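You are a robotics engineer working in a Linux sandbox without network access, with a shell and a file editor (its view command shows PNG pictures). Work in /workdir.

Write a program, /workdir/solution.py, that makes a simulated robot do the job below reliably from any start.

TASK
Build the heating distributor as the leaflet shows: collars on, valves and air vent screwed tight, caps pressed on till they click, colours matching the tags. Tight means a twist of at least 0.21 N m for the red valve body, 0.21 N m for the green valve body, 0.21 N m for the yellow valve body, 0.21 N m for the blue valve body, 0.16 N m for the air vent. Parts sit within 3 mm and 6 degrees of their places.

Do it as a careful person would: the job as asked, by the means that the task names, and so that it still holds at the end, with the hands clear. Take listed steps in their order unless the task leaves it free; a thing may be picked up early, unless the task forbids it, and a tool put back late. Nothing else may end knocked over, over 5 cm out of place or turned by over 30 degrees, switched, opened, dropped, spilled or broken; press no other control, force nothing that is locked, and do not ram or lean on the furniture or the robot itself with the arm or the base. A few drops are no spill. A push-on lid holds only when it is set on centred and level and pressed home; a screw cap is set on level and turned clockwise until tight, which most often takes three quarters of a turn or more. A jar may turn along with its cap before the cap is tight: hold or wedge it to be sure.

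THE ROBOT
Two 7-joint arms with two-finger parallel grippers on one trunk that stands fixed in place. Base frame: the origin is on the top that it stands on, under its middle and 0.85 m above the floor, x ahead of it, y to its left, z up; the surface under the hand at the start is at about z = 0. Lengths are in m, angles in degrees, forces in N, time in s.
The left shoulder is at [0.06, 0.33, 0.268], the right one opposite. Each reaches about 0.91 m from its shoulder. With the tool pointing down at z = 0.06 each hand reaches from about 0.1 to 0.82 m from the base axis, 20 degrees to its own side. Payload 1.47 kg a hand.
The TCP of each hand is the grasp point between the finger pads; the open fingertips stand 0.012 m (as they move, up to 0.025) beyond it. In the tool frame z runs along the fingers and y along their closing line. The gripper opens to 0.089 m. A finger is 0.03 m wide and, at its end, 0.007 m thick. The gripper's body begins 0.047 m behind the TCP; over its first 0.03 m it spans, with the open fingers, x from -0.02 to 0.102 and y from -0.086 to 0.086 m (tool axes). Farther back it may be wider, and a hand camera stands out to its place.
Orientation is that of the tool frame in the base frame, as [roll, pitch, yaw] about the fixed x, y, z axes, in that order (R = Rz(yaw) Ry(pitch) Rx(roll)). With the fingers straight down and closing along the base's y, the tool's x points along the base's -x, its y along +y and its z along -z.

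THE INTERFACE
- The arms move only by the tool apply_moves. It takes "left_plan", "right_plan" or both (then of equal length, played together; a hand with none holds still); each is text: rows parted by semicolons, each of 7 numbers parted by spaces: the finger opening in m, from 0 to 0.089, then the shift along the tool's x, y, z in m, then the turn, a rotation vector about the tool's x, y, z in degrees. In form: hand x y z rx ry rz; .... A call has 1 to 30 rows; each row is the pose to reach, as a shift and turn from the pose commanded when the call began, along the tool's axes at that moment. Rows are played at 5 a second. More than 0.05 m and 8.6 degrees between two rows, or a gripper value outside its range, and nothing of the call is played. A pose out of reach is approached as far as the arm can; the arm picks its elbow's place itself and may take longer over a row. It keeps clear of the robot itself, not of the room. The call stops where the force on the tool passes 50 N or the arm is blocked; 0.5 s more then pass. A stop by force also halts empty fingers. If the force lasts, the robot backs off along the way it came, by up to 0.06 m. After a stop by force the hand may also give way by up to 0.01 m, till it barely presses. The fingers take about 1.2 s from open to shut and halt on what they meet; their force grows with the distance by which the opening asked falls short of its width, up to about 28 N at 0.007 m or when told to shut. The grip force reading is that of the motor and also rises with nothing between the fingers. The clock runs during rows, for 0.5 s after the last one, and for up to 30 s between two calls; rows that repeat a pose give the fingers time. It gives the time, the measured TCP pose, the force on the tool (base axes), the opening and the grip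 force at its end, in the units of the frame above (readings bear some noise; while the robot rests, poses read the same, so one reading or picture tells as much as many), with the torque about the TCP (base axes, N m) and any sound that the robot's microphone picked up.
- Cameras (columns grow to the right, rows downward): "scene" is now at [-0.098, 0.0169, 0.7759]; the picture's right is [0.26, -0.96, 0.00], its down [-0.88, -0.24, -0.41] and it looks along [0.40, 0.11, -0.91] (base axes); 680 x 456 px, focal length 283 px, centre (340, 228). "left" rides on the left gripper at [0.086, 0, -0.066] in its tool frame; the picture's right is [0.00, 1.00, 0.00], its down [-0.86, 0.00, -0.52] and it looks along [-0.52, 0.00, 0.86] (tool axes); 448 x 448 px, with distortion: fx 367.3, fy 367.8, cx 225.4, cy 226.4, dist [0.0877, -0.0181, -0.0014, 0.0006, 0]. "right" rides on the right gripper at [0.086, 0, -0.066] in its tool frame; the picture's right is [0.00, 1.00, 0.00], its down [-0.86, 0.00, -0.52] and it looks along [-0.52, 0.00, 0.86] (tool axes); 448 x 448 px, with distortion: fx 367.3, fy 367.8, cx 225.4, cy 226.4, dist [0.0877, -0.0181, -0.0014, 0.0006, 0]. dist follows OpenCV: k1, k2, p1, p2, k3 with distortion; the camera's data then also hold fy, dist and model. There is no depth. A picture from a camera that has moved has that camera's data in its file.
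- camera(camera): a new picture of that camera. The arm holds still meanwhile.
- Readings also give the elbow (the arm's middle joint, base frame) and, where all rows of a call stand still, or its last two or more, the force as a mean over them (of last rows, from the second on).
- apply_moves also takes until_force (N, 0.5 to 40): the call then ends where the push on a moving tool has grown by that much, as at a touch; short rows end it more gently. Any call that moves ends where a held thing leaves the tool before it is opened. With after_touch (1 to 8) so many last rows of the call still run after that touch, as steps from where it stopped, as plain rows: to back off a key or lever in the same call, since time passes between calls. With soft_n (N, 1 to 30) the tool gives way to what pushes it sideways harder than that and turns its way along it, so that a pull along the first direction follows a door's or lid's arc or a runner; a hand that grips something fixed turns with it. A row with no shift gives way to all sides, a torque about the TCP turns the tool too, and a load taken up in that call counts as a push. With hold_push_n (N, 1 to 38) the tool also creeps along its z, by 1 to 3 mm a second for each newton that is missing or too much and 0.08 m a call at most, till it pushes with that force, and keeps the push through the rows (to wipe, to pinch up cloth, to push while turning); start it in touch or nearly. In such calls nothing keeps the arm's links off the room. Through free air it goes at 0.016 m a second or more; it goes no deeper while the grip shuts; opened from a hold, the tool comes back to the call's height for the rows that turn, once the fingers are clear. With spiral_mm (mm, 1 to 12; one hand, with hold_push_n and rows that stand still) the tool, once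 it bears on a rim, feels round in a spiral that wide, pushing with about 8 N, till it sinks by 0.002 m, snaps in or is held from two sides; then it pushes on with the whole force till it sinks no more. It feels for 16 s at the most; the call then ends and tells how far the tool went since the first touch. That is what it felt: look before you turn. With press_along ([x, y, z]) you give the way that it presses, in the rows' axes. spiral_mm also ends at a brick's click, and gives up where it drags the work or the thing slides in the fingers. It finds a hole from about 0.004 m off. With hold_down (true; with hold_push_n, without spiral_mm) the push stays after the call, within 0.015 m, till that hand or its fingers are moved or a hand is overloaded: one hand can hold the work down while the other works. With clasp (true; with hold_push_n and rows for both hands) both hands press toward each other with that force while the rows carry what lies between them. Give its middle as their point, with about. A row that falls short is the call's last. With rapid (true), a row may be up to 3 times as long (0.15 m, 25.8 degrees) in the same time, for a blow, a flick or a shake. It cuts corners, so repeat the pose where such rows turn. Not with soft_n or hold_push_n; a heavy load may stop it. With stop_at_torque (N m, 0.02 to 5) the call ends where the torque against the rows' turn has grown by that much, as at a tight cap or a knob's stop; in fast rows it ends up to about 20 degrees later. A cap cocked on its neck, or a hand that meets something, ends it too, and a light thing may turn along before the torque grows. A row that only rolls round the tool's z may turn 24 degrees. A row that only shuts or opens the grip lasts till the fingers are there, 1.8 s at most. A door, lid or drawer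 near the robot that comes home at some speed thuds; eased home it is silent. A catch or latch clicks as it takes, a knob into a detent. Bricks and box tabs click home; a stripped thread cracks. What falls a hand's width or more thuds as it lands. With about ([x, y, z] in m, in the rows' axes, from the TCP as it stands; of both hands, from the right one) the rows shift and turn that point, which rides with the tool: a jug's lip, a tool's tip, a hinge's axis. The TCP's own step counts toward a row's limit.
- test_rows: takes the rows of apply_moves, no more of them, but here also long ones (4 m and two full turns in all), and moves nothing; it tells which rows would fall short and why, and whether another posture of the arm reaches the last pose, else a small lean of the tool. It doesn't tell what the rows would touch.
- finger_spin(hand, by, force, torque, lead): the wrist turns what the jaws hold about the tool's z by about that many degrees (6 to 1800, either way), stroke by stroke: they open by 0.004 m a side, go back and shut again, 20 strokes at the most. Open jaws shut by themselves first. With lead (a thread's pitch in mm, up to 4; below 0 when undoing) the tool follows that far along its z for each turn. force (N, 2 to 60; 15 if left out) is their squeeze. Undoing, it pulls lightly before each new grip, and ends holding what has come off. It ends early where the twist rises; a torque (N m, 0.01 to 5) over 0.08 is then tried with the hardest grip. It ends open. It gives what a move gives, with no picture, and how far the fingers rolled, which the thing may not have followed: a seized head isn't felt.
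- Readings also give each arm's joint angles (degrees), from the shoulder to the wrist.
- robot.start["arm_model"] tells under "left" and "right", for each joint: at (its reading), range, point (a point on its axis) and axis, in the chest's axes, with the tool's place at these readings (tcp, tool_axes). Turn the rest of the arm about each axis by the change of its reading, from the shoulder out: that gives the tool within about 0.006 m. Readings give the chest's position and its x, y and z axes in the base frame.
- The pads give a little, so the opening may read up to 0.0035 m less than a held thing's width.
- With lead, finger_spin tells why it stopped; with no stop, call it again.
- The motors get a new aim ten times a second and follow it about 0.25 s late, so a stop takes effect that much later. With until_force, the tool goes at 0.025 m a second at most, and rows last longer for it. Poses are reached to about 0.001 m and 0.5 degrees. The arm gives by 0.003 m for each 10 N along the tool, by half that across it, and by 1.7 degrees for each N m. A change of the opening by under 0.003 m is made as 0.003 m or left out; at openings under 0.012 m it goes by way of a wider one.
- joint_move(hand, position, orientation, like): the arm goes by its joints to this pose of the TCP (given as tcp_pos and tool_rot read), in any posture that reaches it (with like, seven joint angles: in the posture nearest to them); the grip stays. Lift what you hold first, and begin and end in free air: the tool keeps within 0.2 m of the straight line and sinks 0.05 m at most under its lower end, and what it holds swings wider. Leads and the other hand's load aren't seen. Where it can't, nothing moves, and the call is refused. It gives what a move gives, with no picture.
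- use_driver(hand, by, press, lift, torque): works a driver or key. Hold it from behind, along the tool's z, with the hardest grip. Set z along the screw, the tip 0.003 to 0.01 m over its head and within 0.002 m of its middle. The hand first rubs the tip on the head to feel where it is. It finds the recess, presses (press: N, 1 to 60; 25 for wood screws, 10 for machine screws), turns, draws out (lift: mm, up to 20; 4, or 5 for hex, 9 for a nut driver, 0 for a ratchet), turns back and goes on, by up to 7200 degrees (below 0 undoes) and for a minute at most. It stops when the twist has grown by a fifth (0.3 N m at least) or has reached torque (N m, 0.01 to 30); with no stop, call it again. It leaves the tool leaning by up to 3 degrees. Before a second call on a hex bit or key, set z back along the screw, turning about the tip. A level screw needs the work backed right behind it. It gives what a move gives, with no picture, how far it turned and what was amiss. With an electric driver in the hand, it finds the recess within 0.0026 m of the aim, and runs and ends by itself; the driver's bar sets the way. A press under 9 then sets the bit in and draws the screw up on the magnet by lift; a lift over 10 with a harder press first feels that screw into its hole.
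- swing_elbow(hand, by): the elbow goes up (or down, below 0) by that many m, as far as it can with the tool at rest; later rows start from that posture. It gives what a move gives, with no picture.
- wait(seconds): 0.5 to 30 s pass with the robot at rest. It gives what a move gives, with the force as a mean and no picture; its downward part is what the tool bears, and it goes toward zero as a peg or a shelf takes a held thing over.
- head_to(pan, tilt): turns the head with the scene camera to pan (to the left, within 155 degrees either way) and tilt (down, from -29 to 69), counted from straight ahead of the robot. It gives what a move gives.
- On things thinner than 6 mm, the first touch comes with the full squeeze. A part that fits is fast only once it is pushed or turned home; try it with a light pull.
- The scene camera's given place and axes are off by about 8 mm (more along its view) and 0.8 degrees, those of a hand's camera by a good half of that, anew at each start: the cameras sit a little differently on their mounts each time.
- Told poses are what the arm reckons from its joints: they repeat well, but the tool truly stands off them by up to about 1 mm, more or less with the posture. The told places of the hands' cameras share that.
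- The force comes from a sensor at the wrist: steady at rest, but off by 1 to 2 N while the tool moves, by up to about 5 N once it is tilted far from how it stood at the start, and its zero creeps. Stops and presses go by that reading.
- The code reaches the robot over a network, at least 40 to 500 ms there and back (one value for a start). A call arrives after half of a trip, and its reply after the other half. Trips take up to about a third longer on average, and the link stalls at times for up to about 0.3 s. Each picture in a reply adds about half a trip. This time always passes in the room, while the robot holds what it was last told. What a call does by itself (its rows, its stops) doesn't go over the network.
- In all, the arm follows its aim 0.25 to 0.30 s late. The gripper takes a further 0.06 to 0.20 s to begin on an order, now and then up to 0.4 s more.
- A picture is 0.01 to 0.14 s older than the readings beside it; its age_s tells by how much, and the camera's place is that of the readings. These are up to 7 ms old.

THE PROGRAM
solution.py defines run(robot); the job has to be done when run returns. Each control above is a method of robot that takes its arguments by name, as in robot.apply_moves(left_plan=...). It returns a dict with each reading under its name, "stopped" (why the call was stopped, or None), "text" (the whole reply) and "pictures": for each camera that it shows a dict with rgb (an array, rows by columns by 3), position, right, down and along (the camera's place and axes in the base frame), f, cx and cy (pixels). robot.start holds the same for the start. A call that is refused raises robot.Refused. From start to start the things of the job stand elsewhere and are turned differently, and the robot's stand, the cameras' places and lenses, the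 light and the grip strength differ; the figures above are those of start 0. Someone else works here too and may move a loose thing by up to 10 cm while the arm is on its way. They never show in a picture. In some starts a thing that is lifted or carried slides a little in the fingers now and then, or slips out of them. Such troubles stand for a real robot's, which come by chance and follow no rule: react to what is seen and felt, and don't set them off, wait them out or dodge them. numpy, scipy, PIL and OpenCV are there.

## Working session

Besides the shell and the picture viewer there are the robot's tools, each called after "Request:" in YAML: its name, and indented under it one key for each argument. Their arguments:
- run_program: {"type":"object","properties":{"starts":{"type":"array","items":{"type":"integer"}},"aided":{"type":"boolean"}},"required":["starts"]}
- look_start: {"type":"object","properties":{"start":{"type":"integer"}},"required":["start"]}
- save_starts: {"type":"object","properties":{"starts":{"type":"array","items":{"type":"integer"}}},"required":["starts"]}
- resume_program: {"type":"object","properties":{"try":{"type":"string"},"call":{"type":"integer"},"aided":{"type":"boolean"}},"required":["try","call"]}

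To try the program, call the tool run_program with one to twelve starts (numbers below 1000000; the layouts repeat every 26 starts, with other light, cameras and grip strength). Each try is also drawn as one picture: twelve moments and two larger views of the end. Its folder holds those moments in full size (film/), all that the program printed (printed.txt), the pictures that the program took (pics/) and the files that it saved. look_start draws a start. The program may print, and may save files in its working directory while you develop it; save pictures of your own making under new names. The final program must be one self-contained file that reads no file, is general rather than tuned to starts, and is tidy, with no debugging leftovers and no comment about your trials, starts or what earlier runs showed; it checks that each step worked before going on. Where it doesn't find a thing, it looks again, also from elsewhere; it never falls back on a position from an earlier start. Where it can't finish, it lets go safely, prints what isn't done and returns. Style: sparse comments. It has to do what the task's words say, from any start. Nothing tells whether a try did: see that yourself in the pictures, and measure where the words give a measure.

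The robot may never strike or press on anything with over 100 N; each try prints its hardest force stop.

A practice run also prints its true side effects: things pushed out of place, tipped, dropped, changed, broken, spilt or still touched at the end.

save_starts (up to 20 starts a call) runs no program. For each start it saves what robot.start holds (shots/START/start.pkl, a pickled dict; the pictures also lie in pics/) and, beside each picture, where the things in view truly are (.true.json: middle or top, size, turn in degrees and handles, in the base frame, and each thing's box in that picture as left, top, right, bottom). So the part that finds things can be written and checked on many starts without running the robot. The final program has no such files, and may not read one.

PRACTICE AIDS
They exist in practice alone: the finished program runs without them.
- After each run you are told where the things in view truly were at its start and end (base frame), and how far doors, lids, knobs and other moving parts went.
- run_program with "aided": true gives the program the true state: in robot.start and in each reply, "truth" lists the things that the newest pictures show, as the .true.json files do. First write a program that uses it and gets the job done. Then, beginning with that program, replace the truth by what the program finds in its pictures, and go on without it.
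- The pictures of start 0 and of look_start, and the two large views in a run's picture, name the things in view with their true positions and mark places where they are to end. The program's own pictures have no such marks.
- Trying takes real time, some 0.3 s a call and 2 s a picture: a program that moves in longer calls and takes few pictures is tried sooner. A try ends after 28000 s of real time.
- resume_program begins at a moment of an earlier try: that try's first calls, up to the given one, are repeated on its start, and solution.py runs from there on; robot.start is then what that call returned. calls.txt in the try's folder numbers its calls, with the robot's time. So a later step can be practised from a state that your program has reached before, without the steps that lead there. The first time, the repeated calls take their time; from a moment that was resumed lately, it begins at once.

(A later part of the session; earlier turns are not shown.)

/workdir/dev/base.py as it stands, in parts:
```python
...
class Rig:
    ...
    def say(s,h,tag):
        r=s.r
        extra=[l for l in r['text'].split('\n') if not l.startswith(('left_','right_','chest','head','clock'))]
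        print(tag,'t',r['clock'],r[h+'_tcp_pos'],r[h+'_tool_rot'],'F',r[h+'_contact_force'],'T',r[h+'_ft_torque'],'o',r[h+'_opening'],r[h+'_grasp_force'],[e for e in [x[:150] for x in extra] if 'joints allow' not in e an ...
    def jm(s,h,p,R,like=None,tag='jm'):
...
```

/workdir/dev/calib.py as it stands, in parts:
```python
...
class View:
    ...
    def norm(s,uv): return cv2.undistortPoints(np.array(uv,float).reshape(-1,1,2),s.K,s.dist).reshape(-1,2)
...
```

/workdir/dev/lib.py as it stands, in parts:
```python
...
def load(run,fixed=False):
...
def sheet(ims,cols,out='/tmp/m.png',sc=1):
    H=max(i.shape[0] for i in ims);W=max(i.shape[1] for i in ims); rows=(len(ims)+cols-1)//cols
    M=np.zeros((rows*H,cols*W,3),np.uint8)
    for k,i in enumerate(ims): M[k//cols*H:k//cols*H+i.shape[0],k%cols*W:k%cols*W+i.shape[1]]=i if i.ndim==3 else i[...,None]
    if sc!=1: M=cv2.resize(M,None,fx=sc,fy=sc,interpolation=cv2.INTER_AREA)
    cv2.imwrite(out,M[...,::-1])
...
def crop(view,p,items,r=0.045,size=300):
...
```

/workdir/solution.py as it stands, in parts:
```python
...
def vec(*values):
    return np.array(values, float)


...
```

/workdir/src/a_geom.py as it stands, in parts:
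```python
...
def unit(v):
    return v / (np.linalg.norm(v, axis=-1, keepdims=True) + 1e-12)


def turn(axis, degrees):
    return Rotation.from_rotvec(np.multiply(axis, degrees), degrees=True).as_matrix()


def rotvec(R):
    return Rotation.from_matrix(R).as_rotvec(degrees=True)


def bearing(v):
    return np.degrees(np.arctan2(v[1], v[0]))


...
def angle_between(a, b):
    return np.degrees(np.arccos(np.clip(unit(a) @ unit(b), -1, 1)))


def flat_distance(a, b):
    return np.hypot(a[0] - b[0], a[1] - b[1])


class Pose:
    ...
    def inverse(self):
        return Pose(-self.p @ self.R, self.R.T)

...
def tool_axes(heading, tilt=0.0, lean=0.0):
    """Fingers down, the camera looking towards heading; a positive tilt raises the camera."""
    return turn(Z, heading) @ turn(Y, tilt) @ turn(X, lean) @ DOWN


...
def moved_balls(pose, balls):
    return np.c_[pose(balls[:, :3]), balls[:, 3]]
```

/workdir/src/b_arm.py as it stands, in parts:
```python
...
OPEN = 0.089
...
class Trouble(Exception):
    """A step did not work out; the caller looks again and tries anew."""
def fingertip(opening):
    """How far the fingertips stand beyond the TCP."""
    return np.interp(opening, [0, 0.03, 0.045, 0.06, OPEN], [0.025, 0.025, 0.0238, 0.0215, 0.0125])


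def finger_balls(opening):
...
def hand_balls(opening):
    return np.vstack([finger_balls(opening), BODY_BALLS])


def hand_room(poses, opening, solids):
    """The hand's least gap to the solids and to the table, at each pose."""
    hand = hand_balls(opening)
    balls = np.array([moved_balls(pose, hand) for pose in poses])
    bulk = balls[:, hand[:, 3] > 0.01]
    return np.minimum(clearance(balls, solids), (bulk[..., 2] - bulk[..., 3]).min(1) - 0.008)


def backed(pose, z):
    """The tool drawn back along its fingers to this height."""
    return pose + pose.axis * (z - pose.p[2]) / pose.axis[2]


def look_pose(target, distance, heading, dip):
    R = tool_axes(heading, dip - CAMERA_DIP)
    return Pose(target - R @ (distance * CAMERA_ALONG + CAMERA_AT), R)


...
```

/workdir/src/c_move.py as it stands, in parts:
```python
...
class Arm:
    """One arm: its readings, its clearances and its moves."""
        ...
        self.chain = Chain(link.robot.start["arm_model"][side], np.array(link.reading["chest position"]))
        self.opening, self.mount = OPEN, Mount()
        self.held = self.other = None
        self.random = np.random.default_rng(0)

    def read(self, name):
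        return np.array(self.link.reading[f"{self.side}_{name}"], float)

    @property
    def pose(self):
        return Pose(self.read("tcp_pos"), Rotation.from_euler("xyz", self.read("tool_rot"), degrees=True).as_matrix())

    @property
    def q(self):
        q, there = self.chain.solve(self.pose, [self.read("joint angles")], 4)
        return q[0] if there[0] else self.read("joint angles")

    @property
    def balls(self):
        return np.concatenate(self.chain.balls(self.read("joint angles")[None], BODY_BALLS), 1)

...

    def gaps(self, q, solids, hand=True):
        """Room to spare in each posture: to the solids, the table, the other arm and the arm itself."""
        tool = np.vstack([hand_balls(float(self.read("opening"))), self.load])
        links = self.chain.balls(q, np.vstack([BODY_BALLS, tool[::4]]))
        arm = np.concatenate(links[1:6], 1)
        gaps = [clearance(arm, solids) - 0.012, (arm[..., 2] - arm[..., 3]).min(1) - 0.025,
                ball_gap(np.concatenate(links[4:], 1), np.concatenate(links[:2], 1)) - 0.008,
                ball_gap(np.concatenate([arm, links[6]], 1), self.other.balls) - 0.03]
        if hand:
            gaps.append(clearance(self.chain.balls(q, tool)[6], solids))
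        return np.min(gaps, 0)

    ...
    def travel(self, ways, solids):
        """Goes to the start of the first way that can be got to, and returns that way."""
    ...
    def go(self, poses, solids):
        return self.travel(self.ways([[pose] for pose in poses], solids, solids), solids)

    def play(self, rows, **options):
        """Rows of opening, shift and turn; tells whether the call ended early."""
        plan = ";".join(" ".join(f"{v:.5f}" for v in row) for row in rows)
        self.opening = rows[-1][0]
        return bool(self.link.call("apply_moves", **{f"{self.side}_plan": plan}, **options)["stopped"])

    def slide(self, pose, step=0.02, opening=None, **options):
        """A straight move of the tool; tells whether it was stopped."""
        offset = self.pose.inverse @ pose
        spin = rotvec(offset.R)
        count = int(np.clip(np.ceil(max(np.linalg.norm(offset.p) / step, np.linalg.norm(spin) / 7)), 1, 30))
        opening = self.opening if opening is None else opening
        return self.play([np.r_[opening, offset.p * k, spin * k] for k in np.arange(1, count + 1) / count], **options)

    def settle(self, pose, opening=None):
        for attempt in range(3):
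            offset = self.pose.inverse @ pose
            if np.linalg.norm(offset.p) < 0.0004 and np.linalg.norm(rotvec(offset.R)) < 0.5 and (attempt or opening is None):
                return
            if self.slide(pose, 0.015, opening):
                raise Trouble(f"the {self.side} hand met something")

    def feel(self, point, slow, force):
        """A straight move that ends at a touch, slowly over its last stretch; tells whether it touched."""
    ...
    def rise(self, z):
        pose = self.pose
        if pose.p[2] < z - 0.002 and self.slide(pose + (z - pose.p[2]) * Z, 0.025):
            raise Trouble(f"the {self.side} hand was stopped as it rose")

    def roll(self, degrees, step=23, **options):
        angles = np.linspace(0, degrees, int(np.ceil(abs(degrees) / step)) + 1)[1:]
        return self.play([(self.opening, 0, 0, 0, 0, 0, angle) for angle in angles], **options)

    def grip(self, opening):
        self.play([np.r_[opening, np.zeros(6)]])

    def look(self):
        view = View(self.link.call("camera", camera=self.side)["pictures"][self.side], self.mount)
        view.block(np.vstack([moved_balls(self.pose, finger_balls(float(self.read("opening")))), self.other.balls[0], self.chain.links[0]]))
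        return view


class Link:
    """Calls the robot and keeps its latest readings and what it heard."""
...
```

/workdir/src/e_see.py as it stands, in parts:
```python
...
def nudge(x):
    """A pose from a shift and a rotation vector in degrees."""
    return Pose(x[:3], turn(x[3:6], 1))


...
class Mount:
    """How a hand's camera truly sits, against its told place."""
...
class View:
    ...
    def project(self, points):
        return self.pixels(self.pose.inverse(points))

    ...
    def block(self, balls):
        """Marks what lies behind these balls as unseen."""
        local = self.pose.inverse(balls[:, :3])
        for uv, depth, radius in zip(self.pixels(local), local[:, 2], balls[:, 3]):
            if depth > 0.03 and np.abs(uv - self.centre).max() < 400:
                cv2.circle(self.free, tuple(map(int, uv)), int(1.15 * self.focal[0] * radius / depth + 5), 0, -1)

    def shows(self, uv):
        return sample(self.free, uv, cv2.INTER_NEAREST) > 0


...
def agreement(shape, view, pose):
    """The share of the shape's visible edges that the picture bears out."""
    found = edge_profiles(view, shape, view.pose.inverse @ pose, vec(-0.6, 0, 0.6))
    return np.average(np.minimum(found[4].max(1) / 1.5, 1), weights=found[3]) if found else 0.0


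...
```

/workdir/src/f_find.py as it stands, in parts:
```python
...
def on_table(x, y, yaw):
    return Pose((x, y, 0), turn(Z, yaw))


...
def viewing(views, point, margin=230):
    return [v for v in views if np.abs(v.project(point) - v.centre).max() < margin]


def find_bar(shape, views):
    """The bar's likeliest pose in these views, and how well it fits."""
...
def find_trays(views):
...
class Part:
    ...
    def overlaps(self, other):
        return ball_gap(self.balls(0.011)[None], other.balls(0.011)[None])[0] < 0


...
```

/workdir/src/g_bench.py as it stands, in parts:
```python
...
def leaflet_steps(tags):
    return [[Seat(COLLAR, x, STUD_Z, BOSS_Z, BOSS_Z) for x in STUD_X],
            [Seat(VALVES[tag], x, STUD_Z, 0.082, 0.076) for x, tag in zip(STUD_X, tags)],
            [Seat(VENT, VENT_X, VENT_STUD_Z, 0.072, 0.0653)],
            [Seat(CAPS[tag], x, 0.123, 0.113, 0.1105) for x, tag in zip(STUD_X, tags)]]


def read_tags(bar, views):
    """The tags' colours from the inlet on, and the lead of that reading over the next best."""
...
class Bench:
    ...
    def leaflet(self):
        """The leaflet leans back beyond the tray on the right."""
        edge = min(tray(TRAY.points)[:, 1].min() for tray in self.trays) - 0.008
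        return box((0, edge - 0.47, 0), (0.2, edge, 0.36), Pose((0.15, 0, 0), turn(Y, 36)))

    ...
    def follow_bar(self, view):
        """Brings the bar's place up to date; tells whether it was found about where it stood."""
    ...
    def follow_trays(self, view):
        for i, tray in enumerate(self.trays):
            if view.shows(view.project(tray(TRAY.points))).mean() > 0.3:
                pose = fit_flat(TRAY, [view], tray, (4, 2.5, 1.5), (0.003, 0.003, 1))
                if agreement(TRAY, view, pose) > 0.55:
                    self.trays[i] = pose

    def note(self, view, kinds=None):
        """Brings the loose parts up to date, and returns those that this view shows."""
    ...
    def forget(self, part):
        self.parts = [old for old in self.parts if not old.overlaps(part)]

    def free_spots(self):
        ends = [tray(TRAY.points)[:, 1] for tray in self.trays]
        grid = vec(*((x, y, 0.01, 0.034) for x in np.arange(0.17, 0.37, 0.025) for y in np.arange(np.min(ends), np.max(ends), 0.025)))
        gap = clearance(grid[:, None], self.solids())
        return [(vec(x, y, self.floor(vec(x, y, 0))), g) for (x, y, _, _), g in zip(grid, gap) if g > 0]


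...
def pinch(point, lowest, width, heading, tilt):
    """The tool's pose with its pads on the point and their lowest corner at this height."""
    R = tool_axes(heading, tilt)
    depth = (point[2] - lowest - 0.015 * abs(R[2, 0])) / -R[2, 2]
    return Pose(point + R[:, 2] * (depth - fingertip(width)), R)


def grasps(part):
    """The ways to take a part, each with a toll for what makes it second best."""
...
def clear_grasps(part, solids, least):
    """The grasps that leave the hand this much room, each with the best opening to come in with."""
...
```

```bash
cd /workdir && python3 - <<'E'
s=open('src/c_move.py').read()
s=s.replace('''    def gaps(self, q, solids, hand=True):''','''    @property
    def width(self):
        return float(self.read("opening"))

    def gaps(self, q, solids, hand=True, opening=None):''')
s=s.replace('''hand_balls(float(self.read("opening")))''','''hand_balls(opening or self.width)''').replace('''finger_balls(float(self.read("opening")))''','''finger_balls(self.width)''')
s=s.replace('''    def roll(self, degrees''','''    def arc(self, solids, opening):
        """How far the hand can roll back and ahead from where it is."""
        rolls = np.arange(-330, 331, 10)
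        q = self.q + np.outer(rolls * np.sign(self.chain.axes[6] @ self.chain.tool.axis), np.eye(7)[6])
        barred = (np.abs(q[:, 6]) > self.chain.limits[6, 1] - 12) | (self.gaps(q, solids, opening=opening) < 0)
        return rolls[barred & (rolls < 0)].max(initial=-340) + 10, rolls[barred & (rolls > 0)].min(initial=340) - 10

    def roll(self, degrees''')
s=s.replace('''        return self.play([(self.opening, 0, 0, 0, 0, 0, angle) for angle in angles], **options)''','''        return len(angles) > 0 and self.play([(self.opening, 0, 0, 0, 0, 0, angle) for angle in angles], **options)''')
open('src/c_move.py','w').write(s)
E
cat > src/h_job.py <<'E'
# ---------------------------------------------------------------- the job

Plan_ = namedtuple("Plan_", "arm part grasps ways user")


class Job:
    def __init__(self, robot):
        self.link, self.bench = Link(robot), Bench()
        self.arms = left, right = Arm(self.link, "left"), Arm(self.link, "right")
        left.other, right.other = right, left
        self.busy, self.searches = set(self.arms), 0

    def nearest(self, point):
        return sorted(self.arms, key=lambda arm: flat_distance(arm.chain.shoulder, point))

    def park(self, arm):
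        side = np.sign(arm.chain.shoulder[1])
        arm.go([Pose((x, side * y, 0.36), tool_axes(side * heading))
                for x, y in ((0.2, 0.58), (0.3, 0.6)) for heading in range(0, 360, 40)], self.bench.aloft)
        self.busy.discard(arm)

    def use(self, arm):
        if arm.other in self.busy:
            self.park(arm.other)
        self.busy.add(arm)

    def peer(self, arm, target, distance, dip, headings):
        """A picture of the target from one of these headings; None if the arm can't get there."""
        self.use(arm)
        aloft = self.bench.aloft
        ways = arm.ways([[look_pose(target, distance, heading, dip)] for heading in headings], aloft, aloft)
        if not ways:
            return None
        arm.travel(ways, aloft)
        return arm.look()

    # ------------------------------------------------------------ looking round

    def sweep(self, x, ys):
        views = [self.peer(self.nearest((x, y))[0], vec(x, y, 0), 0.44, 88, range(-90, 91, 15)) for y in ys]
        return [view for view in views if view]

    def survey(self):
        bench, views = self.bench, []
        for x, ys in ((0.27, (-0.5, -0.28, -0.06, 0.14, 0.36, 0.58, 0.78)), (0.24, np.arange(0.7, -0.65, -0.21)),
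                      (0.31, np.arange(-0.6, 0.9, 0.16))):
            views += self.sweep(x, ys)
            bench.bar, quality = find_bar(bench.shape, views)
            trays = [pose for quality, pose in find_trays(views)[:2] if quality > 0.58]
            print("survey", round(quality, 2), bench.bar.p.round(3), bearing(bench.bar.R[:, 0]).round(), [t.p.round(3) for t in trays], file=LOG)  #dbg
            if quality > 0.45 and len(trays) == 2:
                break
        else:
            raise Trouble("the bar and the two trays were not found")
        bench.trays = trays
        for arm in self.nearest(self.nearest(bench.bar.p)[0].chain.shoulder * -1):
            if flat_distance(arm.chain.shoulder, bench.bar.p) < 0.66:
                views += self.calibrate(arm)
        bench.tags, lead = read_tags(bench.bar, views)
        for distance in (0.24, 0.3, 0.35):
            if lead < 0.3:
                facing = bearing(bench.bar.R[:, 1])
                view = self.peer(self.nearest(bench.bar.p)[0], bench.bar.p, distance, 62, facing + np.arange(-45, 46, 15))
                views += [view] if view and bench.follow_bar(view) else []
                bench.tags, lead = read_tags(bench.bar, views)
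        print("tags", bench.tags, round(lead, 2), file=LOG)  #dbg
        if lead < 0.15:
            raise Trouble("the tags could not be read")
        return views

    def calibrate(self, arm):
        """Finds how the hand's camera sits, from pictures of the bar taken from several sides."""
        bench, side = self.bench, np.sign(arm.chain.shoulder[1])
        for attempt in range(3):
            outward, views = bearing(bench.bar.p - arm.chain.shoulder) + 20 * attempt, []
            for heading, distance, dip in ((-75, 0.27, 75), (-15, 0.23, 58), (45, 0.23, 60), (105, 0.27, 80), (160, 0.27, 70), (15, 0.32, 85)):
                if len(views) < 4:
                    view = self.peer(arm, bench.bar.p + TUBE_Z * Z, distance, dip, outward + side * heading + vec(-15, 0, 15))
                    views += [view] if view else []
            if len(views) < 3:
                return []
            bar, shape = bench.bar, bench.shape
            x = fit(shape, views, lambda x: [(v.told @ nudge(x[3:])).inverse @ bar @ on_table(*x[:3]) for v in views],
                    (0.006, 0.006, 2, 0.004, 0.004, 0.008, 0.4, 0.4, 0.4), (12, 9, 6, 4, 3, 2, 1.5, 1, 1))
            arm.mount.fix, bench.bar = nudge(x[3:]), bar @ on_table(*x[:3])
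            print("calib", arm.side, (x * vec(1e3, 1e3, 1, 1e3, 1e3, 1e3, 1, 1, 1)).round(1), [round(agreement(shape, v, bench.bar), 2) for v in views], file=LOG)  #dbg
            if min(agreement(shape, view, bench.bar) for view in views) > 0.45:
                arm.mount.measured = True
                return views
            arm.mount.fix = Pose()
            self.seek_bar(arm)
        raise Trouble(f"the {arm.side} camera could not be calibrated")

    def seek_bar(self, arm):
        bench, views = self.bench, []
        for shift in (0, 0.12, -0.12, 0.25, -0.25):
            view = self.peer(arm, vec(0.26, bench.bar.p[1] + shift, 0), 0.42, 88, range(0, 360, 30))
            if view:
                views.append(view)
                pose, quality = find_bar(bench.shape, views)
                if quality > 0.45:
                    bench.bar = pose
                    return
        raise Trouble("the bar was not found")

    def search(self, kinds, near):
        """Looks for missing parts, first near a place, from another height and side each time."""
        bench, self.searches = self.bench, self.searches + 1
        distance, dip, x = ((0.4, 88, 0.27), (0.3, 75, 0.3), (0.3, 80, 0.18), (0.36, 65, 0.25))[(self.searches - 1) % 4]
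        places = [vec(x, y, 0) for y in np.arange(-0.6, 0.95, 0.45 * distance) if y > bench.leaflet.pose.p[1] + 0.2]
        for place in [near * vec(1, 1, 0)] + sorted(places, key=lambda place: flat_distance(place, near)):
            for arm in self.nearest(place):
                view = self.peer(arm, place, distance, dip, 70 * self.searches + np.arange(-75, 76, 25))
                if view:
                    self.review(view)
                    break
            if any(part.kind in kinds for part in bench.parts):
                return

    def review(self, view):
        bench = self.bench
        if view.mount.measured:
            bench.follow_trays(view)
            if view.shows(view.project(bench.bar(np.outer(np.linspace(-0.15, 0.15, 10), X) + TUBE_Z * Z))).mean() > 0.45:
                bench.follow_bar(view)
        return bench.note(view)

    # ------------------------------------------------------------ taking and putting down

    def reaches(self, arm, seat):
        """Whether the arm can work at the seat."""
        top = (self.bench.bar @ seat.pose).p * vec(1, 1, 0)
        paths = [[Pose(top + z * Z, tool_axes(heading)) for z in (CARRY_Z, 0.11)] for heading in range(0, 360, 45)]
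        return arm.mount.measured and bool(arm.ways(paths, ROOM, ROOM))

    def plan(self, parts, users, least):
        """The easiest of the parts to take, and how."""
        bench = self.bench
        ranked = [(clear_grasps(part, bench.solids(part), least), part) for part in parts]
        for options, part in sorted((r for r in ranked if r[0]), key=lambda r: r[0][0].toll + 40 * r[1].failures - 60 * min(r[1].merit, 0.3)):
            for arm in sorted(self.nearest(part.middle), key=lambda arm: arm not in users):
                self.use(arm)
                for batch in (options[:40], options[40:240]):
                    tolls = vec(*(grasp.toll for grasp in batch)) + 25 * min(part.failures, 3) * arm.random.random(len(batch))
                    ways = arm.ways([[backed(g.pose, HOVER_Z), g.pose] for g in batch], bench.solids(part), bench.aloft, tolls)
                    if ways:
                        return Plan_(arm, part, batch, ways, arm if arm in users else arm.other)
        return None

    def take(self, plan, least):
        """Looks at the part from above, grips it and lifts it; returns the grasp used."""
        bench, arm, part = self.bench, plan.arm, plan.part
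        part.failures += 1
        grasp = plan.grasps[arm.travel(plan.ways, bench.aloft).index]
        seen = [p for p in self.review(arm.look()) if p.kind is part.kind and p.overlaps(part) and p.merit > 0]
        print("   hover", part.kind.name, [(round(p.merit, 2), (1000 * (p.middle - part.middle)).round(1).tolist()) for p in seen], file=LOG)  #dbg
        if not seen:
            raise Trouble(f"the {part.kind.name} is not where it was")
        part = seen[0]
        bench.forget(part)
        bench.parts.append(part)

        def change(other):
            return np.linalg.norm(rotvec(other.pose.R.T @ grasp.pose.R))

        options = [g for g in clear_grasps(part, bench.solids(part), least - 0.001) if change(g) < 35 and g.toll < grasp.toll + 60]
        if not options:
            raise Trouble(f"there is no room for the fingers at the {part.kind.name}")
        grasp = min(options, key=lambda g: g.toll + 0.5 * change(g))
        print("   grasp", part.middle.round(4), part.pose.axis.round(2), "toll", round(grasp.toll), "room", round(grasp.room * 1e3, 1), "open", round(grasp.opening, 4), "tilt", round(angle_between(grasp.pose.axis, -Z)), grasp.flips, file=LOG)  #dbg
        arm.settle(backed(grasp.pose, HOVER_Z - 0.01), grasp.opening)
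        if arm.feel(grasp.pose.p, 0.024, 5) and np.linalg.norm(arm.pose.p - grasp.pose.p) > 0.0025:
            raise Trouble(f"the fingers met something at the {part.kind.name}")
        arm.grip(0)
        if not -0.007 < arm.width - grasp.width < 0.0035:
            raise Trouble(f"the {part.kind.name} was not gripped")
        arm.held = Part(part.kind, centred(arm.pose.inverse @ part.pose, part.kind))
        arm.held.failures = part.failures - 1
        bench.forget(part)
        self.withdraw(arm)
        return grasp

    def withdraw(self, arm):
        """Lifts the hand clear of everything on the table."""
        pose = arm.pose
        if pose.p[2] < 0.07 and pose.axis[2] < -0.8 and arm.slide(backed(pose, 0.09)):
            raise Trouble(f"the {arm.side} hand was stopped as it drew back")
        arm.rise(CARRY_Z if arm.held else max(HOVER_Z, CARRY_Z if pose.axis[2] > -0.8 else 0))

    def put_down(self, arm, flip, user, away=None):
        """Sets the held part on a free spot, tipped up by a quarter turn if flip."""
        bench, held = self.bench, arm.held
        kind, solids = held.kind, bench.solids()
        ways, axis = [], (arm.pose @ held.pose).axis
        for tip in (90, 0) if flip else (0,):
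            tool = Pose(R=turn(arm.pose.R[:, 1], -tip * TIP_SIGN) @ arm.pose.R)
            axis = (tool @ held.pose).axis
            lying = abs(axis[2]) < 0.7
            level = unit(axis * vec(1, 1, 0)) if lying else np.sign(axis[2]) * Z
            tool = Pose(R=turn(unit(np.cross(axis, level)), angle_between(axis, level)) @ tool.R)
            tool = tool + ((kind.width if lying else kind.height) / 2 * Z - tool(held.middle))
            spots = [(spot, gap) for spot, gap in bench.free_spots() if away is None or flat_distance(spot, away) > 0.08]
            options = [(Pose(spot, turn(Z, yaw)) @ tool, gap) for spot, gap in spots for yaw in range(0, 360, 20)]
            options = [options[i] for i in arm.random.permutation(len(options))[:900]]
            opening = min(arm.width + 0.014, OPEN)
            room = hand_room([pose for pose, _ in options], opening, solids)
            if lying:
                placed = [Part(kind, pose @ held.pose) for pose, _ in options]
                then = [pinch(p.middle, p.middle[2] - kind.width / 2 + 0.002, kind.girth, bearing(-p.pose.axis), -28) for p in placed]
                room = np.minimum(room, np.maximum(hand_room(then, 0.046, solids), 0.0031))
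            good = np.flatnonzero(room > 0.003)[:250]
            ends = [options[i][0] for i in good]
            tolls = vec(*(4000 * max(0.012 - room[i], 0) + 2000 * max(0.02 - options[i][1], 0)
                          + 400 * max(flat_distance(options[i][0].p, user.chain.shoulder) - 0.45, 0) for i in good))
            ways = arm.ways([[end + (CARRY_Z + 0.01 - end.p[2]) * Z, end + 0.08 * Z, end] for end in ends], solids, bench.aloft, tolls)
            if ways:
                break
        way = arm.travel(ways, bench.aloft)
        end = ends[way.index]
        print("   put", tip, "at", end(held.middle).round(3), "tool z", end.axis.round(2), "cost", round(way.cost), file=LOG)  #dbg
        self.check_hold(arm)
        arm.settle(way.pose)
        arm.feel(end.p + 0.02 * Z, 0, 6) or arm.settle(end + 0.02 * Z) or arm.feel(end.p - 0.005 * Z, 0.025, 4)
        self.check_hold(arm)
        placed = Part(kind, arm.pose @ held.pose, 0.3)
        placed.failures = held.failures
        arm.grip(opening)
        arm.held = None
        bench.parts.append(placed)
        self.withdraw(arm)

    def check_hold(self, arm):
        if arm.width < 0.018:
            raise Trouble(f"the {arm.held.kind.name} slipped out of the fingers")

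    # ------------------------------------------------------------ mounting

    def mount(self, arm, seats):
        """Sets the held part on the first of the seats that it can be brought to."""
        bench, kind = self.bench, arm.held.kind
        seat = min(seats, key=lambda seat: (seat.misses, seat.x))
        for attempt in range(4):
            def over(yaw, z):
                return bench.bar @ Pose((seat.x, 0, z), turn(Z, yaw)) @ arm.held.pose.inverse

            solids, yaws = bench.solids(seat.x), np.arange(0, 360, 15)
            room = hand_room([over(yaw, seat.start) for yaw in yaws], kind.girth + 0.012, solids)
            yaws, room = yaws[room > 0.001], room[room > 0.001]
            tolls = 3000 * np.maximum(0.01 - room, 0) + 40 * attempt * arm.random.random(len(yaws))
            arm.travel(arm.ways([[over(yaw, CLEAR_Z + 0.012), over(yaw, seat.start)] for yaw in yaws], solids, bench.aloft, tolls), bench.aloft)
            self.check_hold(arm)
            view = arm.look()
            if not measure_held(arm, view):
                raise Trouble(f"the {kind.name} has shifted in the fingers")
            view.block(moved_balls(arm.pose, arm.load))
            if not bench.follow_bar(view):
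                self.seek_bar(arm)
            elif self.set_on(arm, seat):
                return seat
            else:
                seat.misses += 1
                self.withdraw(arm)
        raise Trouble(f"the {kind.name} did not go onto its place")

    def set_on(self, arm, seat):
        """Lowers the held part onto the seat; tells whether it came to rest at the right height."""
        held, stud = arm.held, self.bench.bar((seat.x, 0, 0))
        axis = (arm.pose @ held.pose).axis
        tool = Pose(R=turn(unit(np.cross(axis, Z)), angle_between(axis, Z)) @ arm.pose.R)
        tool = tool + (stud - tool(held.pose.p))
        arm.settle(tool + max(seat.entry + 0.012, CLEAR_Z) * Z)
        if not arm.feel(tool((0, 0, 0)) + (seat.entry + 0.008) * Z, 0, 5):
            arm.settle(tool + (seat.entry + 0.008) * Z)
            touched = arm.feel(tool.p + (seat.start - 0.006) * Z, 0.04, 5)
            foot = arm.pose(held.pose.p)[2]
            print("   set_on", held.kind.name, "x", seat.x, "touched", touched, "foot", round(foot, 4), "aim", stud.round(4), file=LOG)  #dbg
            self.check_hold(arm)
            if touched and seat.start - 0.004 < foot < seat.start + 0.55 * (seat.entry - seat.start):
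                seat.state, seat.z, arm.held = SET_ON, max(min(foot, seat.start + 0.001), seat.home), None
                return True
        return False

    def upright_at(self, arm, seat, tips, opening):
        """The tool straight over the seat at its present heading, with the fingertips at this height."""
        return Pose(self.bench.bar((seat.x, 0, tips + fingertip(opening))), tool_axes(bearing(-arm.pose.R[:, 0])))

    def regrip(self, arm, seat, height, opening, solids):
        """Lets go, rolls back, and takes hold again this far up the part; returns the idle torque."""
        arm.grip(opening)
        if arm.roll(arm.arc(solids, opening)[0]):
            raise Trouble("the hand was stopped as it rolled back")
        arm.settle(self.upright_at(arm, seat, seat.z + height, seat.kind.girth))
        idle = arm.read("ft_torque")[2]
        arm.grip(0)
        if not -0.003 < arm.width - seat.kind.girth < 0.007:
            raise Trouble(f"the {seat.kind.name} is not on its stud")
        return idle

    def screw(self, arm, seat):
        """Turns the part in, stroke by stroke, and tightens it."""
        kind, solids = seat.kind, self.bench.solids(seat.x)
        loose, turned = kind.girth + 0.009, 0
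        while turned < 2500:
            arm.slide(arm.pose + -0.0015 * Z)
            start, ahead = arm.read("joint angles")[6], arm.arc(solids, loose)[1]
            stopped = arm.roll(ahead, stop_at_torque=0.1)
            stroke = abs(arm.read("joint angles")[6] - start)
            turned, seat.z = turned + max(stroke, 20), max(seat.z - kind.pitch * stroke / 360, seat.home)
            print("   stroke", round(stroke), "of", ahead, "stopped", stopped, "T", arm.read("ft_torque"), "F", arm.read("contact_force"), "z", arm.pose.p[2].round(4), "total", round(turned), file=LOG)  #dbg
            if (stopped or arm.read("ft_torque")[2] > 0.1) and self.tighten(arm, seat, solids):
                arm.grip(loose + 0.005)
                seat.z = seat.home
                return
            self.regrip(arm, seat, kind.hold + 0.001, loose, solids)
        raise Trouble(f"the {kind.name} does not get tight")

    def tighten(self, arm, seat, solids):
        """Small turns until the wrist reads well over the twist asked for; a valve is held by its flats."""
        kind = seat.kind
        height, opening = (0.006, 0.04) if kind.sort == "valve" else (kind.hold, kind.girth + 0.009)
        idle, most = self.regrip(arm, seat, height, opening, solids), 0
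        arm.roll(28, 1, stop_at_torque=0.1)
        for _ in range(10):
            twist = arm.read("ft_torque")[2] - idle
            print("      twist", round(twist, 3), "J7", arm.read("joint angles")[6], "w", arm.width, file=LOG)  #dbg
            most = max(most, twist)
            if twist > 1.45 * kind.tight or most < 0.06:
                break
            arm.roll(np.clip((1.55 * kind.tight - twist) / 0.1, 0.5, 2))
        return most > 1.2 * kind.tight

    def press(self, arm, seat):
        """Presses the cap home with the shut fingertips."""
        top = seat.home + seat.kind.height
        for attempt in range(3):
            if attempt == 0:
                arm.rise(top + 0.018 + fingertip(0))
            above = self.upright_at(arm, seat, top + 0.014, 0)
            arm.settle(above)
            arm.grip(0)
            self.link.heard = ""
            arm.play([(0, 0, 0, z, 0, 0, 0) for z in np.r_[0.004, np.arange(0.008, 0.034, 0.0015)]], until_force=38)
            print("   press", repr(self.link.heard), "tips", round(arm.pose.p[2] - 0.025, 4), "F", arm.read("contact_force"), file=LOG)  #dbg
            if "snap" in self.link.heard or "click" in self.link.heard:
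                seat.z = seat.home
                return
        raise Trouble(f"the {seat.kind.name} did not click")

    def fasten(self, arm, seat):
        if seat.kind.pitch:
            self.screw(arm, seat)
        else:
            arm.grip(seat.kind.girth + 0.012)
            if seat.kind.sort == "cap":
                self.press(arm, seat)
        seat.state = DONE
        self.withdraw(arm)

    # ------------------------------------------------------------ the steps

    def advance(self, seats):
        """One move towards filling these seats."""
        bench = self.bench
        empty = [seat for seat in seats if seat.state == EMPTY]
        kinds = {seat.kind for seat in empty}
        parts = [part for part in bench.parts if part.kind in kinds]
        if not parts:
            return self.search(kinds, self.lost)
        users = [arm for arm in self.arms if all(self.reaches(arm, seat) for seat in empty)]
        least = 0.0015
        plan = self.plan(parts, users, least)
        if plan is None:
            raise Trouble("no grasp")
        self.lost = plan.part.middle
        grasp = self.take(plan, least)
        arm, kind = plan.arm, plan.part.kind
        if arm is plan.user and plan.part.upright and not (kind.pitch and angle_between(grasp.pose.axis, -Z) > 5):
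            self.fasten(arm, self.mount(arm, [seat for seat in empty if seat.kind is kind]))
        else:
            self.put_down(arm, grasp.flips, plan.user)

    def recover(self):
        for arm in self.arms:
            if arm.held and arm.width < 0.018:
                self.lost, arm.held = arm.pose.p, None
            if not arm.held and arm.opening == 0 and arm.pose.p[2] < HOVER_Z - 0.02:
                arm.grip(min(arm.width + 0.012, OPEN))
            self.withdraw(arm)
            if arm.held:
                self.put_down(arm, False, arm)

    def build(self):
        bench = self.bench
        views = self.survey()
        steps = leaflet_steps(bench.tags)
        bench.seats, self.lost = [seat for step in steps for seat in step], bench.bar.p
        for view in views:
            if view.mount.measured:
                bench.follow_trays(view)
        for view in views:
            if any(viewing([view], tray.p, 260) for tray in bench.trays):
                bench.note(view)
        print("parts", [(p.kind.name, p.middle.round(3).tolist(), round(p.merit, 2)) for p in bench.parts], file=LOG)  #dbg
        for seats in steps:
            for _ in range(8 + 5 * len(seats)):
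                if all(seat.state == DONE for seat in seats):
                    break
                try:
                    print("t", self.link.reading["clock"], "call", CALLS[0], [s.state for s in bench.seats], file=LOG)  #dbg
                    self.advance(seats)
                except Trouble as trouble:
                    print(f"{trouble}; trying again")
                    print("TROUBLE", trouble, "call", CALLS[0], file=LOG)  #dbg
                    if STOP_AT_TROUBLE(trouble): return  #dbg
                    self.recover()
            else:
                return

    def leave(self):
        self.recover()
        for arm in list(self.busy):
            self.park(arm)


def centred(pose, kind):
    """A part's pose in the tool's frame once the jaws have squared it up."""
    part, axis = Part(kind, pose), pose.axis
    square = unit(axis * (vec(1, 0, 1) if abs(axis[1]) < 0.7 else Y))
    R = turn(unit(np.cross(axis, square)), angle_between(axis, square)) @ pose.R
    return Pose(part.middle * vec(1, 0, 1) - R[:, 2] * kind.height / 2, R)


def measure_held(arm, view):
    """Finds how the part sits between the fingers; tells whether that is clear and secure."""
    held, local = arm.held, view.pose.inverse @ arm.pose
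    middle, faceted, fits = held.middle, held.kind.pitch > 0, []
    for slip, roll in product((0, 0.005), (0, 30) if faceted else (0,)):
        def place(x):
            return Pose(middle + (x[0], x[1], x[2] + slip), turn(Y, x[3])) @ (held.pose + -middle) @ Pose(R=turn(Z, roll + x[4]))

        x = fit(held.kind.shape, [view], lambda x: [local @ place(x)], (0.002, 0.0005, 0.002, 3, 15 if faceted else 0.1), (7, 5, 3, 2, 1.3, 1))
        fits.append((agreement(held.kind.shape, view, arm.pose @ place(x)) - 8 * slip, place(x), x + (0, 0, slip, 0, roll)))
    quality, pose, x = max(fits, key=lambda entry: entry[0])
    print("   held", np.round([f[0] for f in fits], 2), (x * vec(1e3, 1e3, 1e3, 1, 1)).round(1), file=LOG)  #dbg
    if quality > 0.3:
        held.pose = pose
    return quality > 0.3


def run(robot):
    job = Job(robot)
    for stage in (job.build, job.leave):
        try:
            stage()
        except Trouble as trouble:
            print(trouble)
    undone = [seat.kind.name for seat in job.bench.seats if seat.state != DONE]
    print("Not done: " + ", ".join(undone or ["everything"]) if undone or not job.bench.seats else "The distributor is built.")
E
cat > /tmp/a.py <<'E'
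exec(open('/workdir/dev/lib.py').read())
R=tool_axes(30,-25); print(R.round(2)); print((turn(R[:,1],90)@R).round(2)); print(tool_axes(30,65).round(2)); print(bearing(-R[:,0]))
E
python3 /tmp/a.py
```

```text
[[-0.78 -0.5   0.37]
 [-0.45  0.87  0.21]
 [-0.42  0.   -0.91]]
[[-0.37 -0.5  -0.78]
 [-0.21  0.87 -0.45]
 [ 0.91  0.   -0.42]]
[[-0.37 -0.5  -0.78]
 [-0.21  0.87 -0.45]
 [ 0.91  0.   -0.42]]
29.999999999999996
```

```bash
cd /workdir && sed -i 's/-tip \* TIP_SIGN/tip/' src/h_job.py && cat > dev/prelude.py <<'E'

# ---- development logging
import pickle, time, sys, traceback
LOG = open('log.txt', 'w', buffering=1); RAW = open('raw.txt', 'w', buffering=1); CALLS = [0]; META = open('meta.pkl', 'wb'); JOB = [None]
STOP_AT_TROUBLE = lambda t: False
_call = Link.call
def _logged(self, name, **a):
    CALLS[0] += 1
    side = a.get('hand') or a.get('camera') or ('left' if 'left_plan' in a else 'right')
    show = {k: (np.round(v, 3).tolist() if isinstance(v, list) else (f"{v.count(';') + 1} rows, last {v.split(';')[-1]}" if k.endswith('plan') else v)) for k, v in a.items() if k != 'like'}
    try:
        r = _call(self, name, **a)
    except Trouble as e:
        print(CALLS[0], name, show, 'REFUSED', e, file=RAW); raise
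    g = self.reading
    extra = [l[:160] for l in r['text'].splitlines() if not l.startswith(('left_', 'right_', 'chest', 'head', 'clock', 'stops so far')) and 'joints allow' not in l] if name != 'camera' else ''
    print(CALLS[0], name, show, '->', 't', g['clock'], *(g[f'{side}_{k}'] for k in ('tcp_pos', 'tool_rot', 'contact_force', 'ft_torque', 'opening', 'joint angles')), extra, file=RAW)
    heard = [l for l in r['text'].splitlines() if l.startswith('heard')]
    if heard: print('   HEARD', heard, 'call', CALLS[0], file=LOG)
    if name == 'camera' and JOB[0]:
        job = JOB[0]; arm = [x for x in job.arms if x.side == side][0]; pic = {k: v for k, v in r['pictures'][side].items() if k != 'rgb'}
        P = lambda p: None if p is None else (p.p, p.R)
        pickle.dump(dict(call=CALLS[0], cam=side, pic=pic, tool=P(arm.pose), opening=arm.width, fix=P(arm.mount.fix), measured=arm.mount.measured, truth=r.get('truth'),
                         bar=P(job.bench.bar), trays=[P(t) for t in job.bench.trays], held=arm.held and (arm.held.kind.name, P(arm.held.pose)), who=sys._getframe(2).f_code.co_name,
                         seats=[(s.kind.name, s.x, s.z, s.state) for s in job.bench.seats], parts=[(p.kind.name, P(p.pose), p.merit) for p in job.bench.parts],
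                         q={x.side: x.read('joint angles') for x in job.arms}), META); META.flush()
    return r
Link.call = _logged
_init = Job.__init__
def _init2(self, robot):
    _init(self, robot); JOB[0] = self
Job.__init__ = _init2
E
cat > build.py <<'E'
"""build.py final | dev [extra files]"""
import sys, glob
text = "\n\n".join(open(f).read().strip("\n") + "\n" for f in sorted(glob.glob("/workdir/src/*.py")))
if sys.argv[1] == "final":
    text = "".join(l for l in text.splitlines(True) if not l.rstrip().endswith("#dbg"))
else:
    text += open("/workdir/dev/prelude.py").read() + "".join(open(f).read() for f in sys.argv[2:])
compile(text, "solution.py", "exec")
open("/workdir/solution.py", "w").write(text)
print(text.count("\n"), "lines")
E
cat > /tmp/x1.py <<'E'
_n=[0]
def STOP_AT_TROUBLE(t):
    _n[0]+=1; return _n[0]>3
E
python3 build.py dev /tmp/x1.py
```

```text
1702 lines
```

Request:
run_program:
  starts: [1]
  aided: true

```text
start 1: the program ran to its end; ended at 346 s after 174 calls; force stops 0; side effects: none; picture: runs/015_start1/film.png
truly, at the start (base frame, m): distributor bar middle [0.262, 0.067, 0.044], turned 48.0 degrees; seal collar middle [0.235, 0.526, 0.009], turned -73.0 degrees; seal collar middle [0.248, 0.449, 0.009], turned -77.0 degrees; seal collar middle [0.269, 0.347, 0.009], turned 73.0 degrees; seal collar middle [0.24, 0.299, 0.009], turned -91.0 degrees; red valve body middle [0.338, 0.393, 0.018], turned 68.0 degrees; red valve cap middle [0.223, -0.263, 0.017], turned 109.0 degrees; green valve body middle [0.323, 0.499, 0.028], turned -91.0 degrees; green valve cap middle [0.337, -0.334, 0.017], turned -151.0 degrees; yellow valve body middle [0.32, 0.298, 0.028], turned -91.0 degrees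; yellow valve cap middle [0.287, -0.187, 0.017], turned 87.0 degrees; blue valve body middle [0.33, 0.447, 0.018], turned 111.0 degrees; blue valve cap middle [0.29, -0.379, 0.017], turned -99.0 degrees; air vent middle [0.231, -0.175, 0.019], turned -4.0 degrees; canister lever middle [0.429, -0.063, 0.062], turned to 0.0 degrees (shut 0.0, open 45.0); camping stove knob middle [0.435, -0.12, 0.05], turned to 0.0 degrees (shut 0.0, open 150.0)
truly, at the end (base frame, m): distributor bar middle [0.262, 0.067, 0.044], turned 48.0 degrees; seal collar middle [0.235, 0.526, 0.009], turned -73.0 degrees; seal collar middle [0.314, 0.125, 0.071], turned -48.0 degrees; seal collar middle [0.236, 0.039, 0.071], turned 122.0 degrees; seal collar middle [0.275, 0.083, 0.071], turned -90.0 degrees; red valve body middle [0.338, 0.393, 0.018], turned 68.0 degrees; red valve cap middle [0.223, -0.263, 0.017], turned 109.0 degrees; green valve body middle [0.323, 0.499, 0.028], turned -91.0 degrees; green valve cap middle [0.337, -0.334, 0.017], turned -151.0 degrees; yellow valve body middle [0.32, 0.298, 0.028], turned -91.0 degrees; yellow valve cap middle [0.287, -0.187, 0.017], turned 87.0 degrees; blue valve body middle [0.33, 0.447, 0.018], turned 111.0 degrees; blue valve cap middle [0.29, -0.379, 0.017], turned -99.0 degrees; air vent middle [0.231, -0.175, 0.019], turned -4.0 degrees; leaflet middle [0.277, -0.678, 0.133], turned -90.0 degrees; rice cooker cancel button middle [0.49, 0.451, 0.075], slid to -0.0 (shut 0.0, open 0.003)
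truly, parts that move: canister lever turns from 0 (shut) to 45 (open) degrees: 0 at the start, 0 to 0 on the way, 0 at the end; camping stove knob turns from 0 (shut) to 150 (open) degrees: 0 at the start, 0 to 0 on the way, 0 at the end; rice cooker cancel button slides from 0 (shut) to 3 (open) mm: -0 at the start, -0 to -0 on the way, -0 at the end; kitchen scale tare button slides from 0 (shut) to 2 (open) mm: -0 at the start, -0 to -0 on the way, -0 at the end; rice cooker cook button slides from 0 (shut) to 3 (open) mm: -0 at the start, -0 to -0 on the way, -0 at the end
the collar did not go onto its place; trying again
the collar was not gripped; trying again
the collar is not where it was; trying again
no grasp; trying again
Not done: collar, red valve, green valve, yellow valve, blue valve, air vent, red cap, green cap, yellow cap, blue cap
```

```bash
cd /workdir; cat runs/015_start1/log.txt | cut -c1-420; wc -l src/*
```

```text
survey 0.77 [0.264 0.064 0.   ] 48.0 [array([ 0.278, -0.285,  0.   ]), array([0.286, 0.399, 0.   ])]
calib right [ 1.7  4.8  0.5  0.4 -0.  -0.1 -0.2 -0.4 -0. ] [np.float64(0.78), np.float64(0.77), np.float64(0.73), np.float64(0.76)]
calib left [-0.5 -0.3 -0.3  4.7  0.4  1.6 -0.  -0.  -0.5] [np.float64(0.83), np.float64(0.75), np.float64(0.73), np.float64(0.8)]
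tags ['red', 'green', 'yellow', 'blue'] 1.55
parts [('collar', [0.241, 0.299, 0.009], np.float64(0.56)), ('blue cap', [0.29, -0.378, 0.017], np.float64(0.56)), ('collar', [0.235, 0.526, 0.009], np.float64(0.54)), ('green valve', [0.324, 0.5, 0.028], np.float64(0.51)), ('blue valve', [0.331, 0.447, 0.018], np.float64(0.45)), ('collar', [0.25, 0.451, 0.009], np.float64(0.41)), ('green cap', [0.337, -0.333, 0.017], np.float64(0.39)), ('yellow valve', [0.319, 0.3, 
t 70.4 call 37 [0, 0, 0, 0, 0, 0, 0, 0, 0, 0, 0, 0, 0]
   hover collar [(np.float64(0.73), [-0.8, 1.7, 0.0])]
   grasp [0.2403 0.3002 0.009 ] [0. 0. 1.] toll 2 room 6.6 open 0.045 tilt 0 False
   held [0.66 0.33] [-2.6  0.6  1.4 -0.7  0. ]
   bar [0.75 0.31 0.33] moved [0.1 0. ]
   set_on collar x -0.095 touched True foot 0.085 aim [ 0.1982 -0.0025  0.    ]
   held [0.66 0.62] [-0.7 -0.   0.9 -1.1 -0. ]
   bar [0.77 0.31 0.33] moved [-0.1  0.3]
   set_on collar x -0.095 touched True foot 0.0852 aim [ 0.1981 -0.0025  0.    ]
   held [0.69 0.63] [-0.1 -0.2  0.2 -1.  -0. ]
   bar [0.75 0.28 0.35] moved [-0.  -0.5]
   set_on collar x -0.095 touched True foot 0.0846 aim [ 0.1983 -0.0027  0.    ]
   held [0.62 0.58] [-0.   0.5  0.8 -2.9  0. ]
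   bar [0.72 0.32 0.44] moved [-0.1  0.3]
   set_on collar x -0.095 touched True foot 0.0844 aim [ 0.1979 -0.0025  0.    ]
TROUBLE the collar did not go onto its place call 88
   put 0 at [ 0.32  -0.039  0.005] tool z [-0.09  0.03 -1.  ] cost 13
t 184.7 call 97 [0, 0, 0, 0, 0, 0, 0, 0, 0, 0, 0, 0, 0]
   hover collar [(np.float64(0.74), [0.1, -0.0, 0.0])]
   grasp [0.2689 0.3476 0.009 ] [0. 0. 1.] toll 0 room 7.0 open 0.045 tilt 0 False
   held [0.66 0.62] [-2.5  0.5  1.2 -0.7 -0. ]
   bar [0.82 0.67 0.38] moved [0.1 0.1]
   set_on collar x -0.037 touched True foot 0.0648 aim [0.2369 0.0407 0.    ]
t 225.1 call 117 [0, 2, 0, 0, 0, 0, 0, 0, 0, 0, 0, 0, 0]
   hover collar [(np.float64(0.57), [0.4, 0.1, 0.0])]
   grasp [0.2489 0.4498 0.009 ] [0. 0. 1.] toll 0 room 7.0 open 0.045 tilt 0 False
TROUBLE the collar was not gripped call 125
t 248.8 call 128 [0, 2, 0, 0, 0, 0, 0, 0, 0, 0, 0, 0, 0]
   hover collar [(np.float64(0.71), [-2.6, 1.4, 3.1])]
   grasp [ 0.3177 -0.0372  0.005 ] [0. 0. 1.] toll 0 room 7.0 open 0.045 tilt 0 False
   held [0.68 0.62] [-1.9  0.8  1.7 -1.   0. ]
   bar [0.75 0.48 0.35] moved [ 0.3 -0.3]
   set_on collar x 0.021 touched True foot 0.0641 aim [0.2762 0.0838 0.    ]
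t 292.0 call 148 [0, 2, 2, 0, 0, 0, 0, 0, 0, 0, 0, 0, 0]
   hover collar []
TROUBLE the collar is not where it was call 152
t 298.2 call 152 [0, 2, 2, 0, 0, 0, 0, 0, 0, 0, 0, 0, 0]
   hover collar [(np.float64(0.76), [-0.6, -0.2, 0.0])]
   grasp [0.2592 0.3502 0.009 ] [0. 0. 1.] toll 0 room 7.0 open 0.045 tilt 0 False
   held [0.71 0.68] [-2.8  0.5  1.9 -1.1 -0. ]
   bar [0.83 0.45 0.59] moved [-0.3  0.3]
   set_on collar x 0.079 touched True foot 0.0643 aim [0.3148 0.1267 0.    ]
t 342.5 call 173 [0, 2, 2, 2, 0, 0, 0, 0, 0, 0, 0, 0, 0]
TROUBLE no grasp call 173
  118 src/a_geom.py
  142 src/b_arm.py
  214 src/c_move.py
  123 src/d_shape.py
  180 src/e_see.py
  233 src/f_find.py
  191 src/g_bench.py
  458 src/h_job.py
 1659 total
```

```bash
cd /workdir && cat >> dev/lib.py <<'E'
LOG=open('/dev/null','w'); CALLS=[0]
KINDS=[COLLAR,VENT,*VALVES.values(),*CAPS.values()]; K={k.name:k for k in KINDS}
def metas(run):
    out=[]
    with open(f'/workdir/runs/{run}/meta.pkl','rb') as f:
        while True:
            try: out.append(pickle.load(f))
            except Exception: return out
def view_of(run,m,ms=None):
    files=sorted(glob.glob(f'/workdir/runs/{run}/pics/*_*.png'),key=lambda f:int(os.path.basename(f).split('_')[0]))
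    f=[x for x in files if int(os.path.basename(x).split('_')[0])==m['call']][0]
    mount=Mount(); mount.fix=Pose(*m['fix']); mount.measured=m['measured']
    v=View(dict(m['pic'],rgb=cv2.imread(f)[...,::-1].copy()),mount); v.tool=Pose(*m['tool']); v.block(moved_balls(v.tool,finger_balls(m['opening']))); return v
E
ls runs/015_start1/pics | head -12 | tr '\n' ' '; cat > /tmp/a.py <<'E'
exec(open('/workdir/dev/lib.py').read())
run='015_start1'; ims=[]
for m in metas(run):
    if m['held']:
        v=view_of(run,m); pose=v.tool@Pose(*m['held'][1]); t=[t for t in m['truth'] if 'collar' in t['name'] and t['centre'][2]>0.1]
        print(m['call'],'nominal',(1e3*Part(COLLAR,Pose(*m['held'][1])).middle).round(1),'true',[(1e3*v.tool.inverse(vec(*x['centre']))).round(1) for x in t],t[0].get('tilt'),t[0].get('size'))
        if len(ims)<2 or m['call']>100: ims+=[crop(v,pose.p,[],0.024,330),crop(v,pose.p,[(COLLAR.shape,pose)],0.024,330)]
sheet([np.uint8(255*(i/255.)**0.5) for i in ims[:8]],4)
E
python3 /tmp/a.py
```

```text
000_left.json 000_left.png 000_right.json 000_right.png 000_scene.json 000_scene.png 004_right.json 004_right.png 006_right.json 006_right.png 008_right.json 008_right.png Traceback (most recent call last):
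  File "/tmp/a.py", line 5, in <module>
    v=view_of(run,m); pose=v.tool@Pose(*m['held'][1]); t=[t for t in m['truth'] if 'collar' in t['name'] and t['centre'][2]>0.1]
  File "<string>", line 67, in view_of
IndexError: list index out of range
```

View /tmp/m.png

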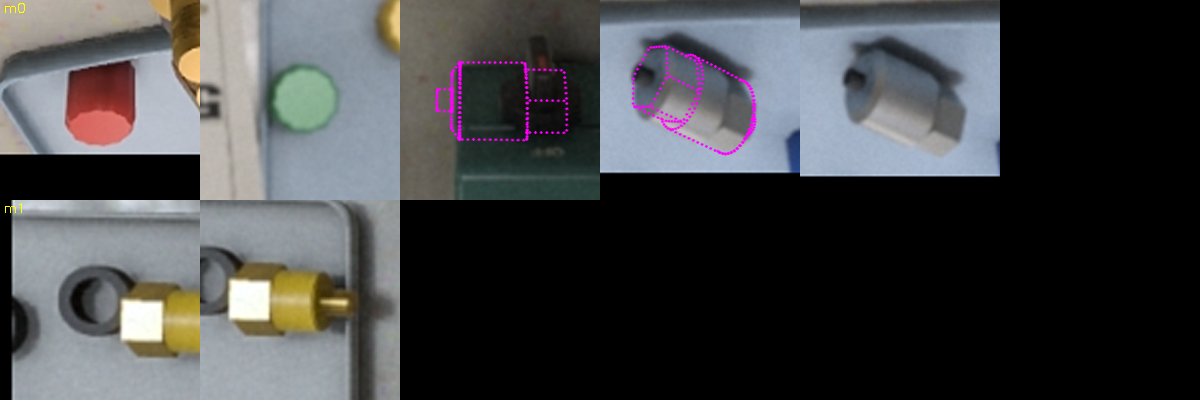

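```bash
cd /workdir && ls runs/015_start1/pics/*.png | xargs -n1 basename | tr '\n' ' '; echo; grep -c camera runs/015_start1/raw.txt; grep camera runs/015_start1/raw.txt | cut -d' ' -f1 | tr '\n' ' '; ls -la runs/015_start1; head -5 runs/015_start1/calls.txt; df -h /workdir | tail -1
```

```text
000_left.png 000_right.png 000_scene.png 004_right.png 006_right.png 008_right.png 012_left.png 015_left.png 017_left.png 020_left.png 025_right.png 027_right.png 031_right.png 034_right.png 039_left.png 041_left.png 045_left.png 048_left.png 051_left.png 064_left.png 077_left.png 089_left.png 099_left.png 123_left.png 133_left.png 147_left.png 161_right.png 171_right.png 183_left.png 186_left.png 196_left.png 
28
3 5 7 10 12 14 16 19 21 24 26 30 32 35 37 39 49 60 70 79 99 108 120 132 141 152 154 163 total 1860
drwxr-xr-x  4 agent agent    4096 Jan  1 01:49 .
drwxr-xr-x 23 agent agent    4096 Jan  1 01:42 ..
-rw-r--r--  1 agent agent    3837 Jan  1  1970 calls.txt
drwxr-xr-x  2 agent agent    4096 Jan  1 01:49 film
-rw-r--r--  1 agent agent 1591818 Jan  1  1970 film.png
-rw-r--r--  1 agent agent    3655 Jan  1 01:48 log.txt
-rw-r--r--  1 agent agent  140362 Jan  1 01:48 meta.pkl
drwxr-xr-x  2 agent agent    4096 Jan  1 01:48 pics
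-rw-r--r--  1 agent agent     279 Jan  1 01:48 printed.txt
-rw-r--r--  1 agent agent   44196 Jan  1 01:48 raw.txt
-rw-r--r--  1 agent agent   83216 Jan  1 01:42 solution.py
1 3.2 s joint_move
2 5.0 s joint_move
3 5.3 s camera
4 7.8 s joint_move
5 8.1 s camera
/dev/vda        252G  1.9G   80G   3% /
```

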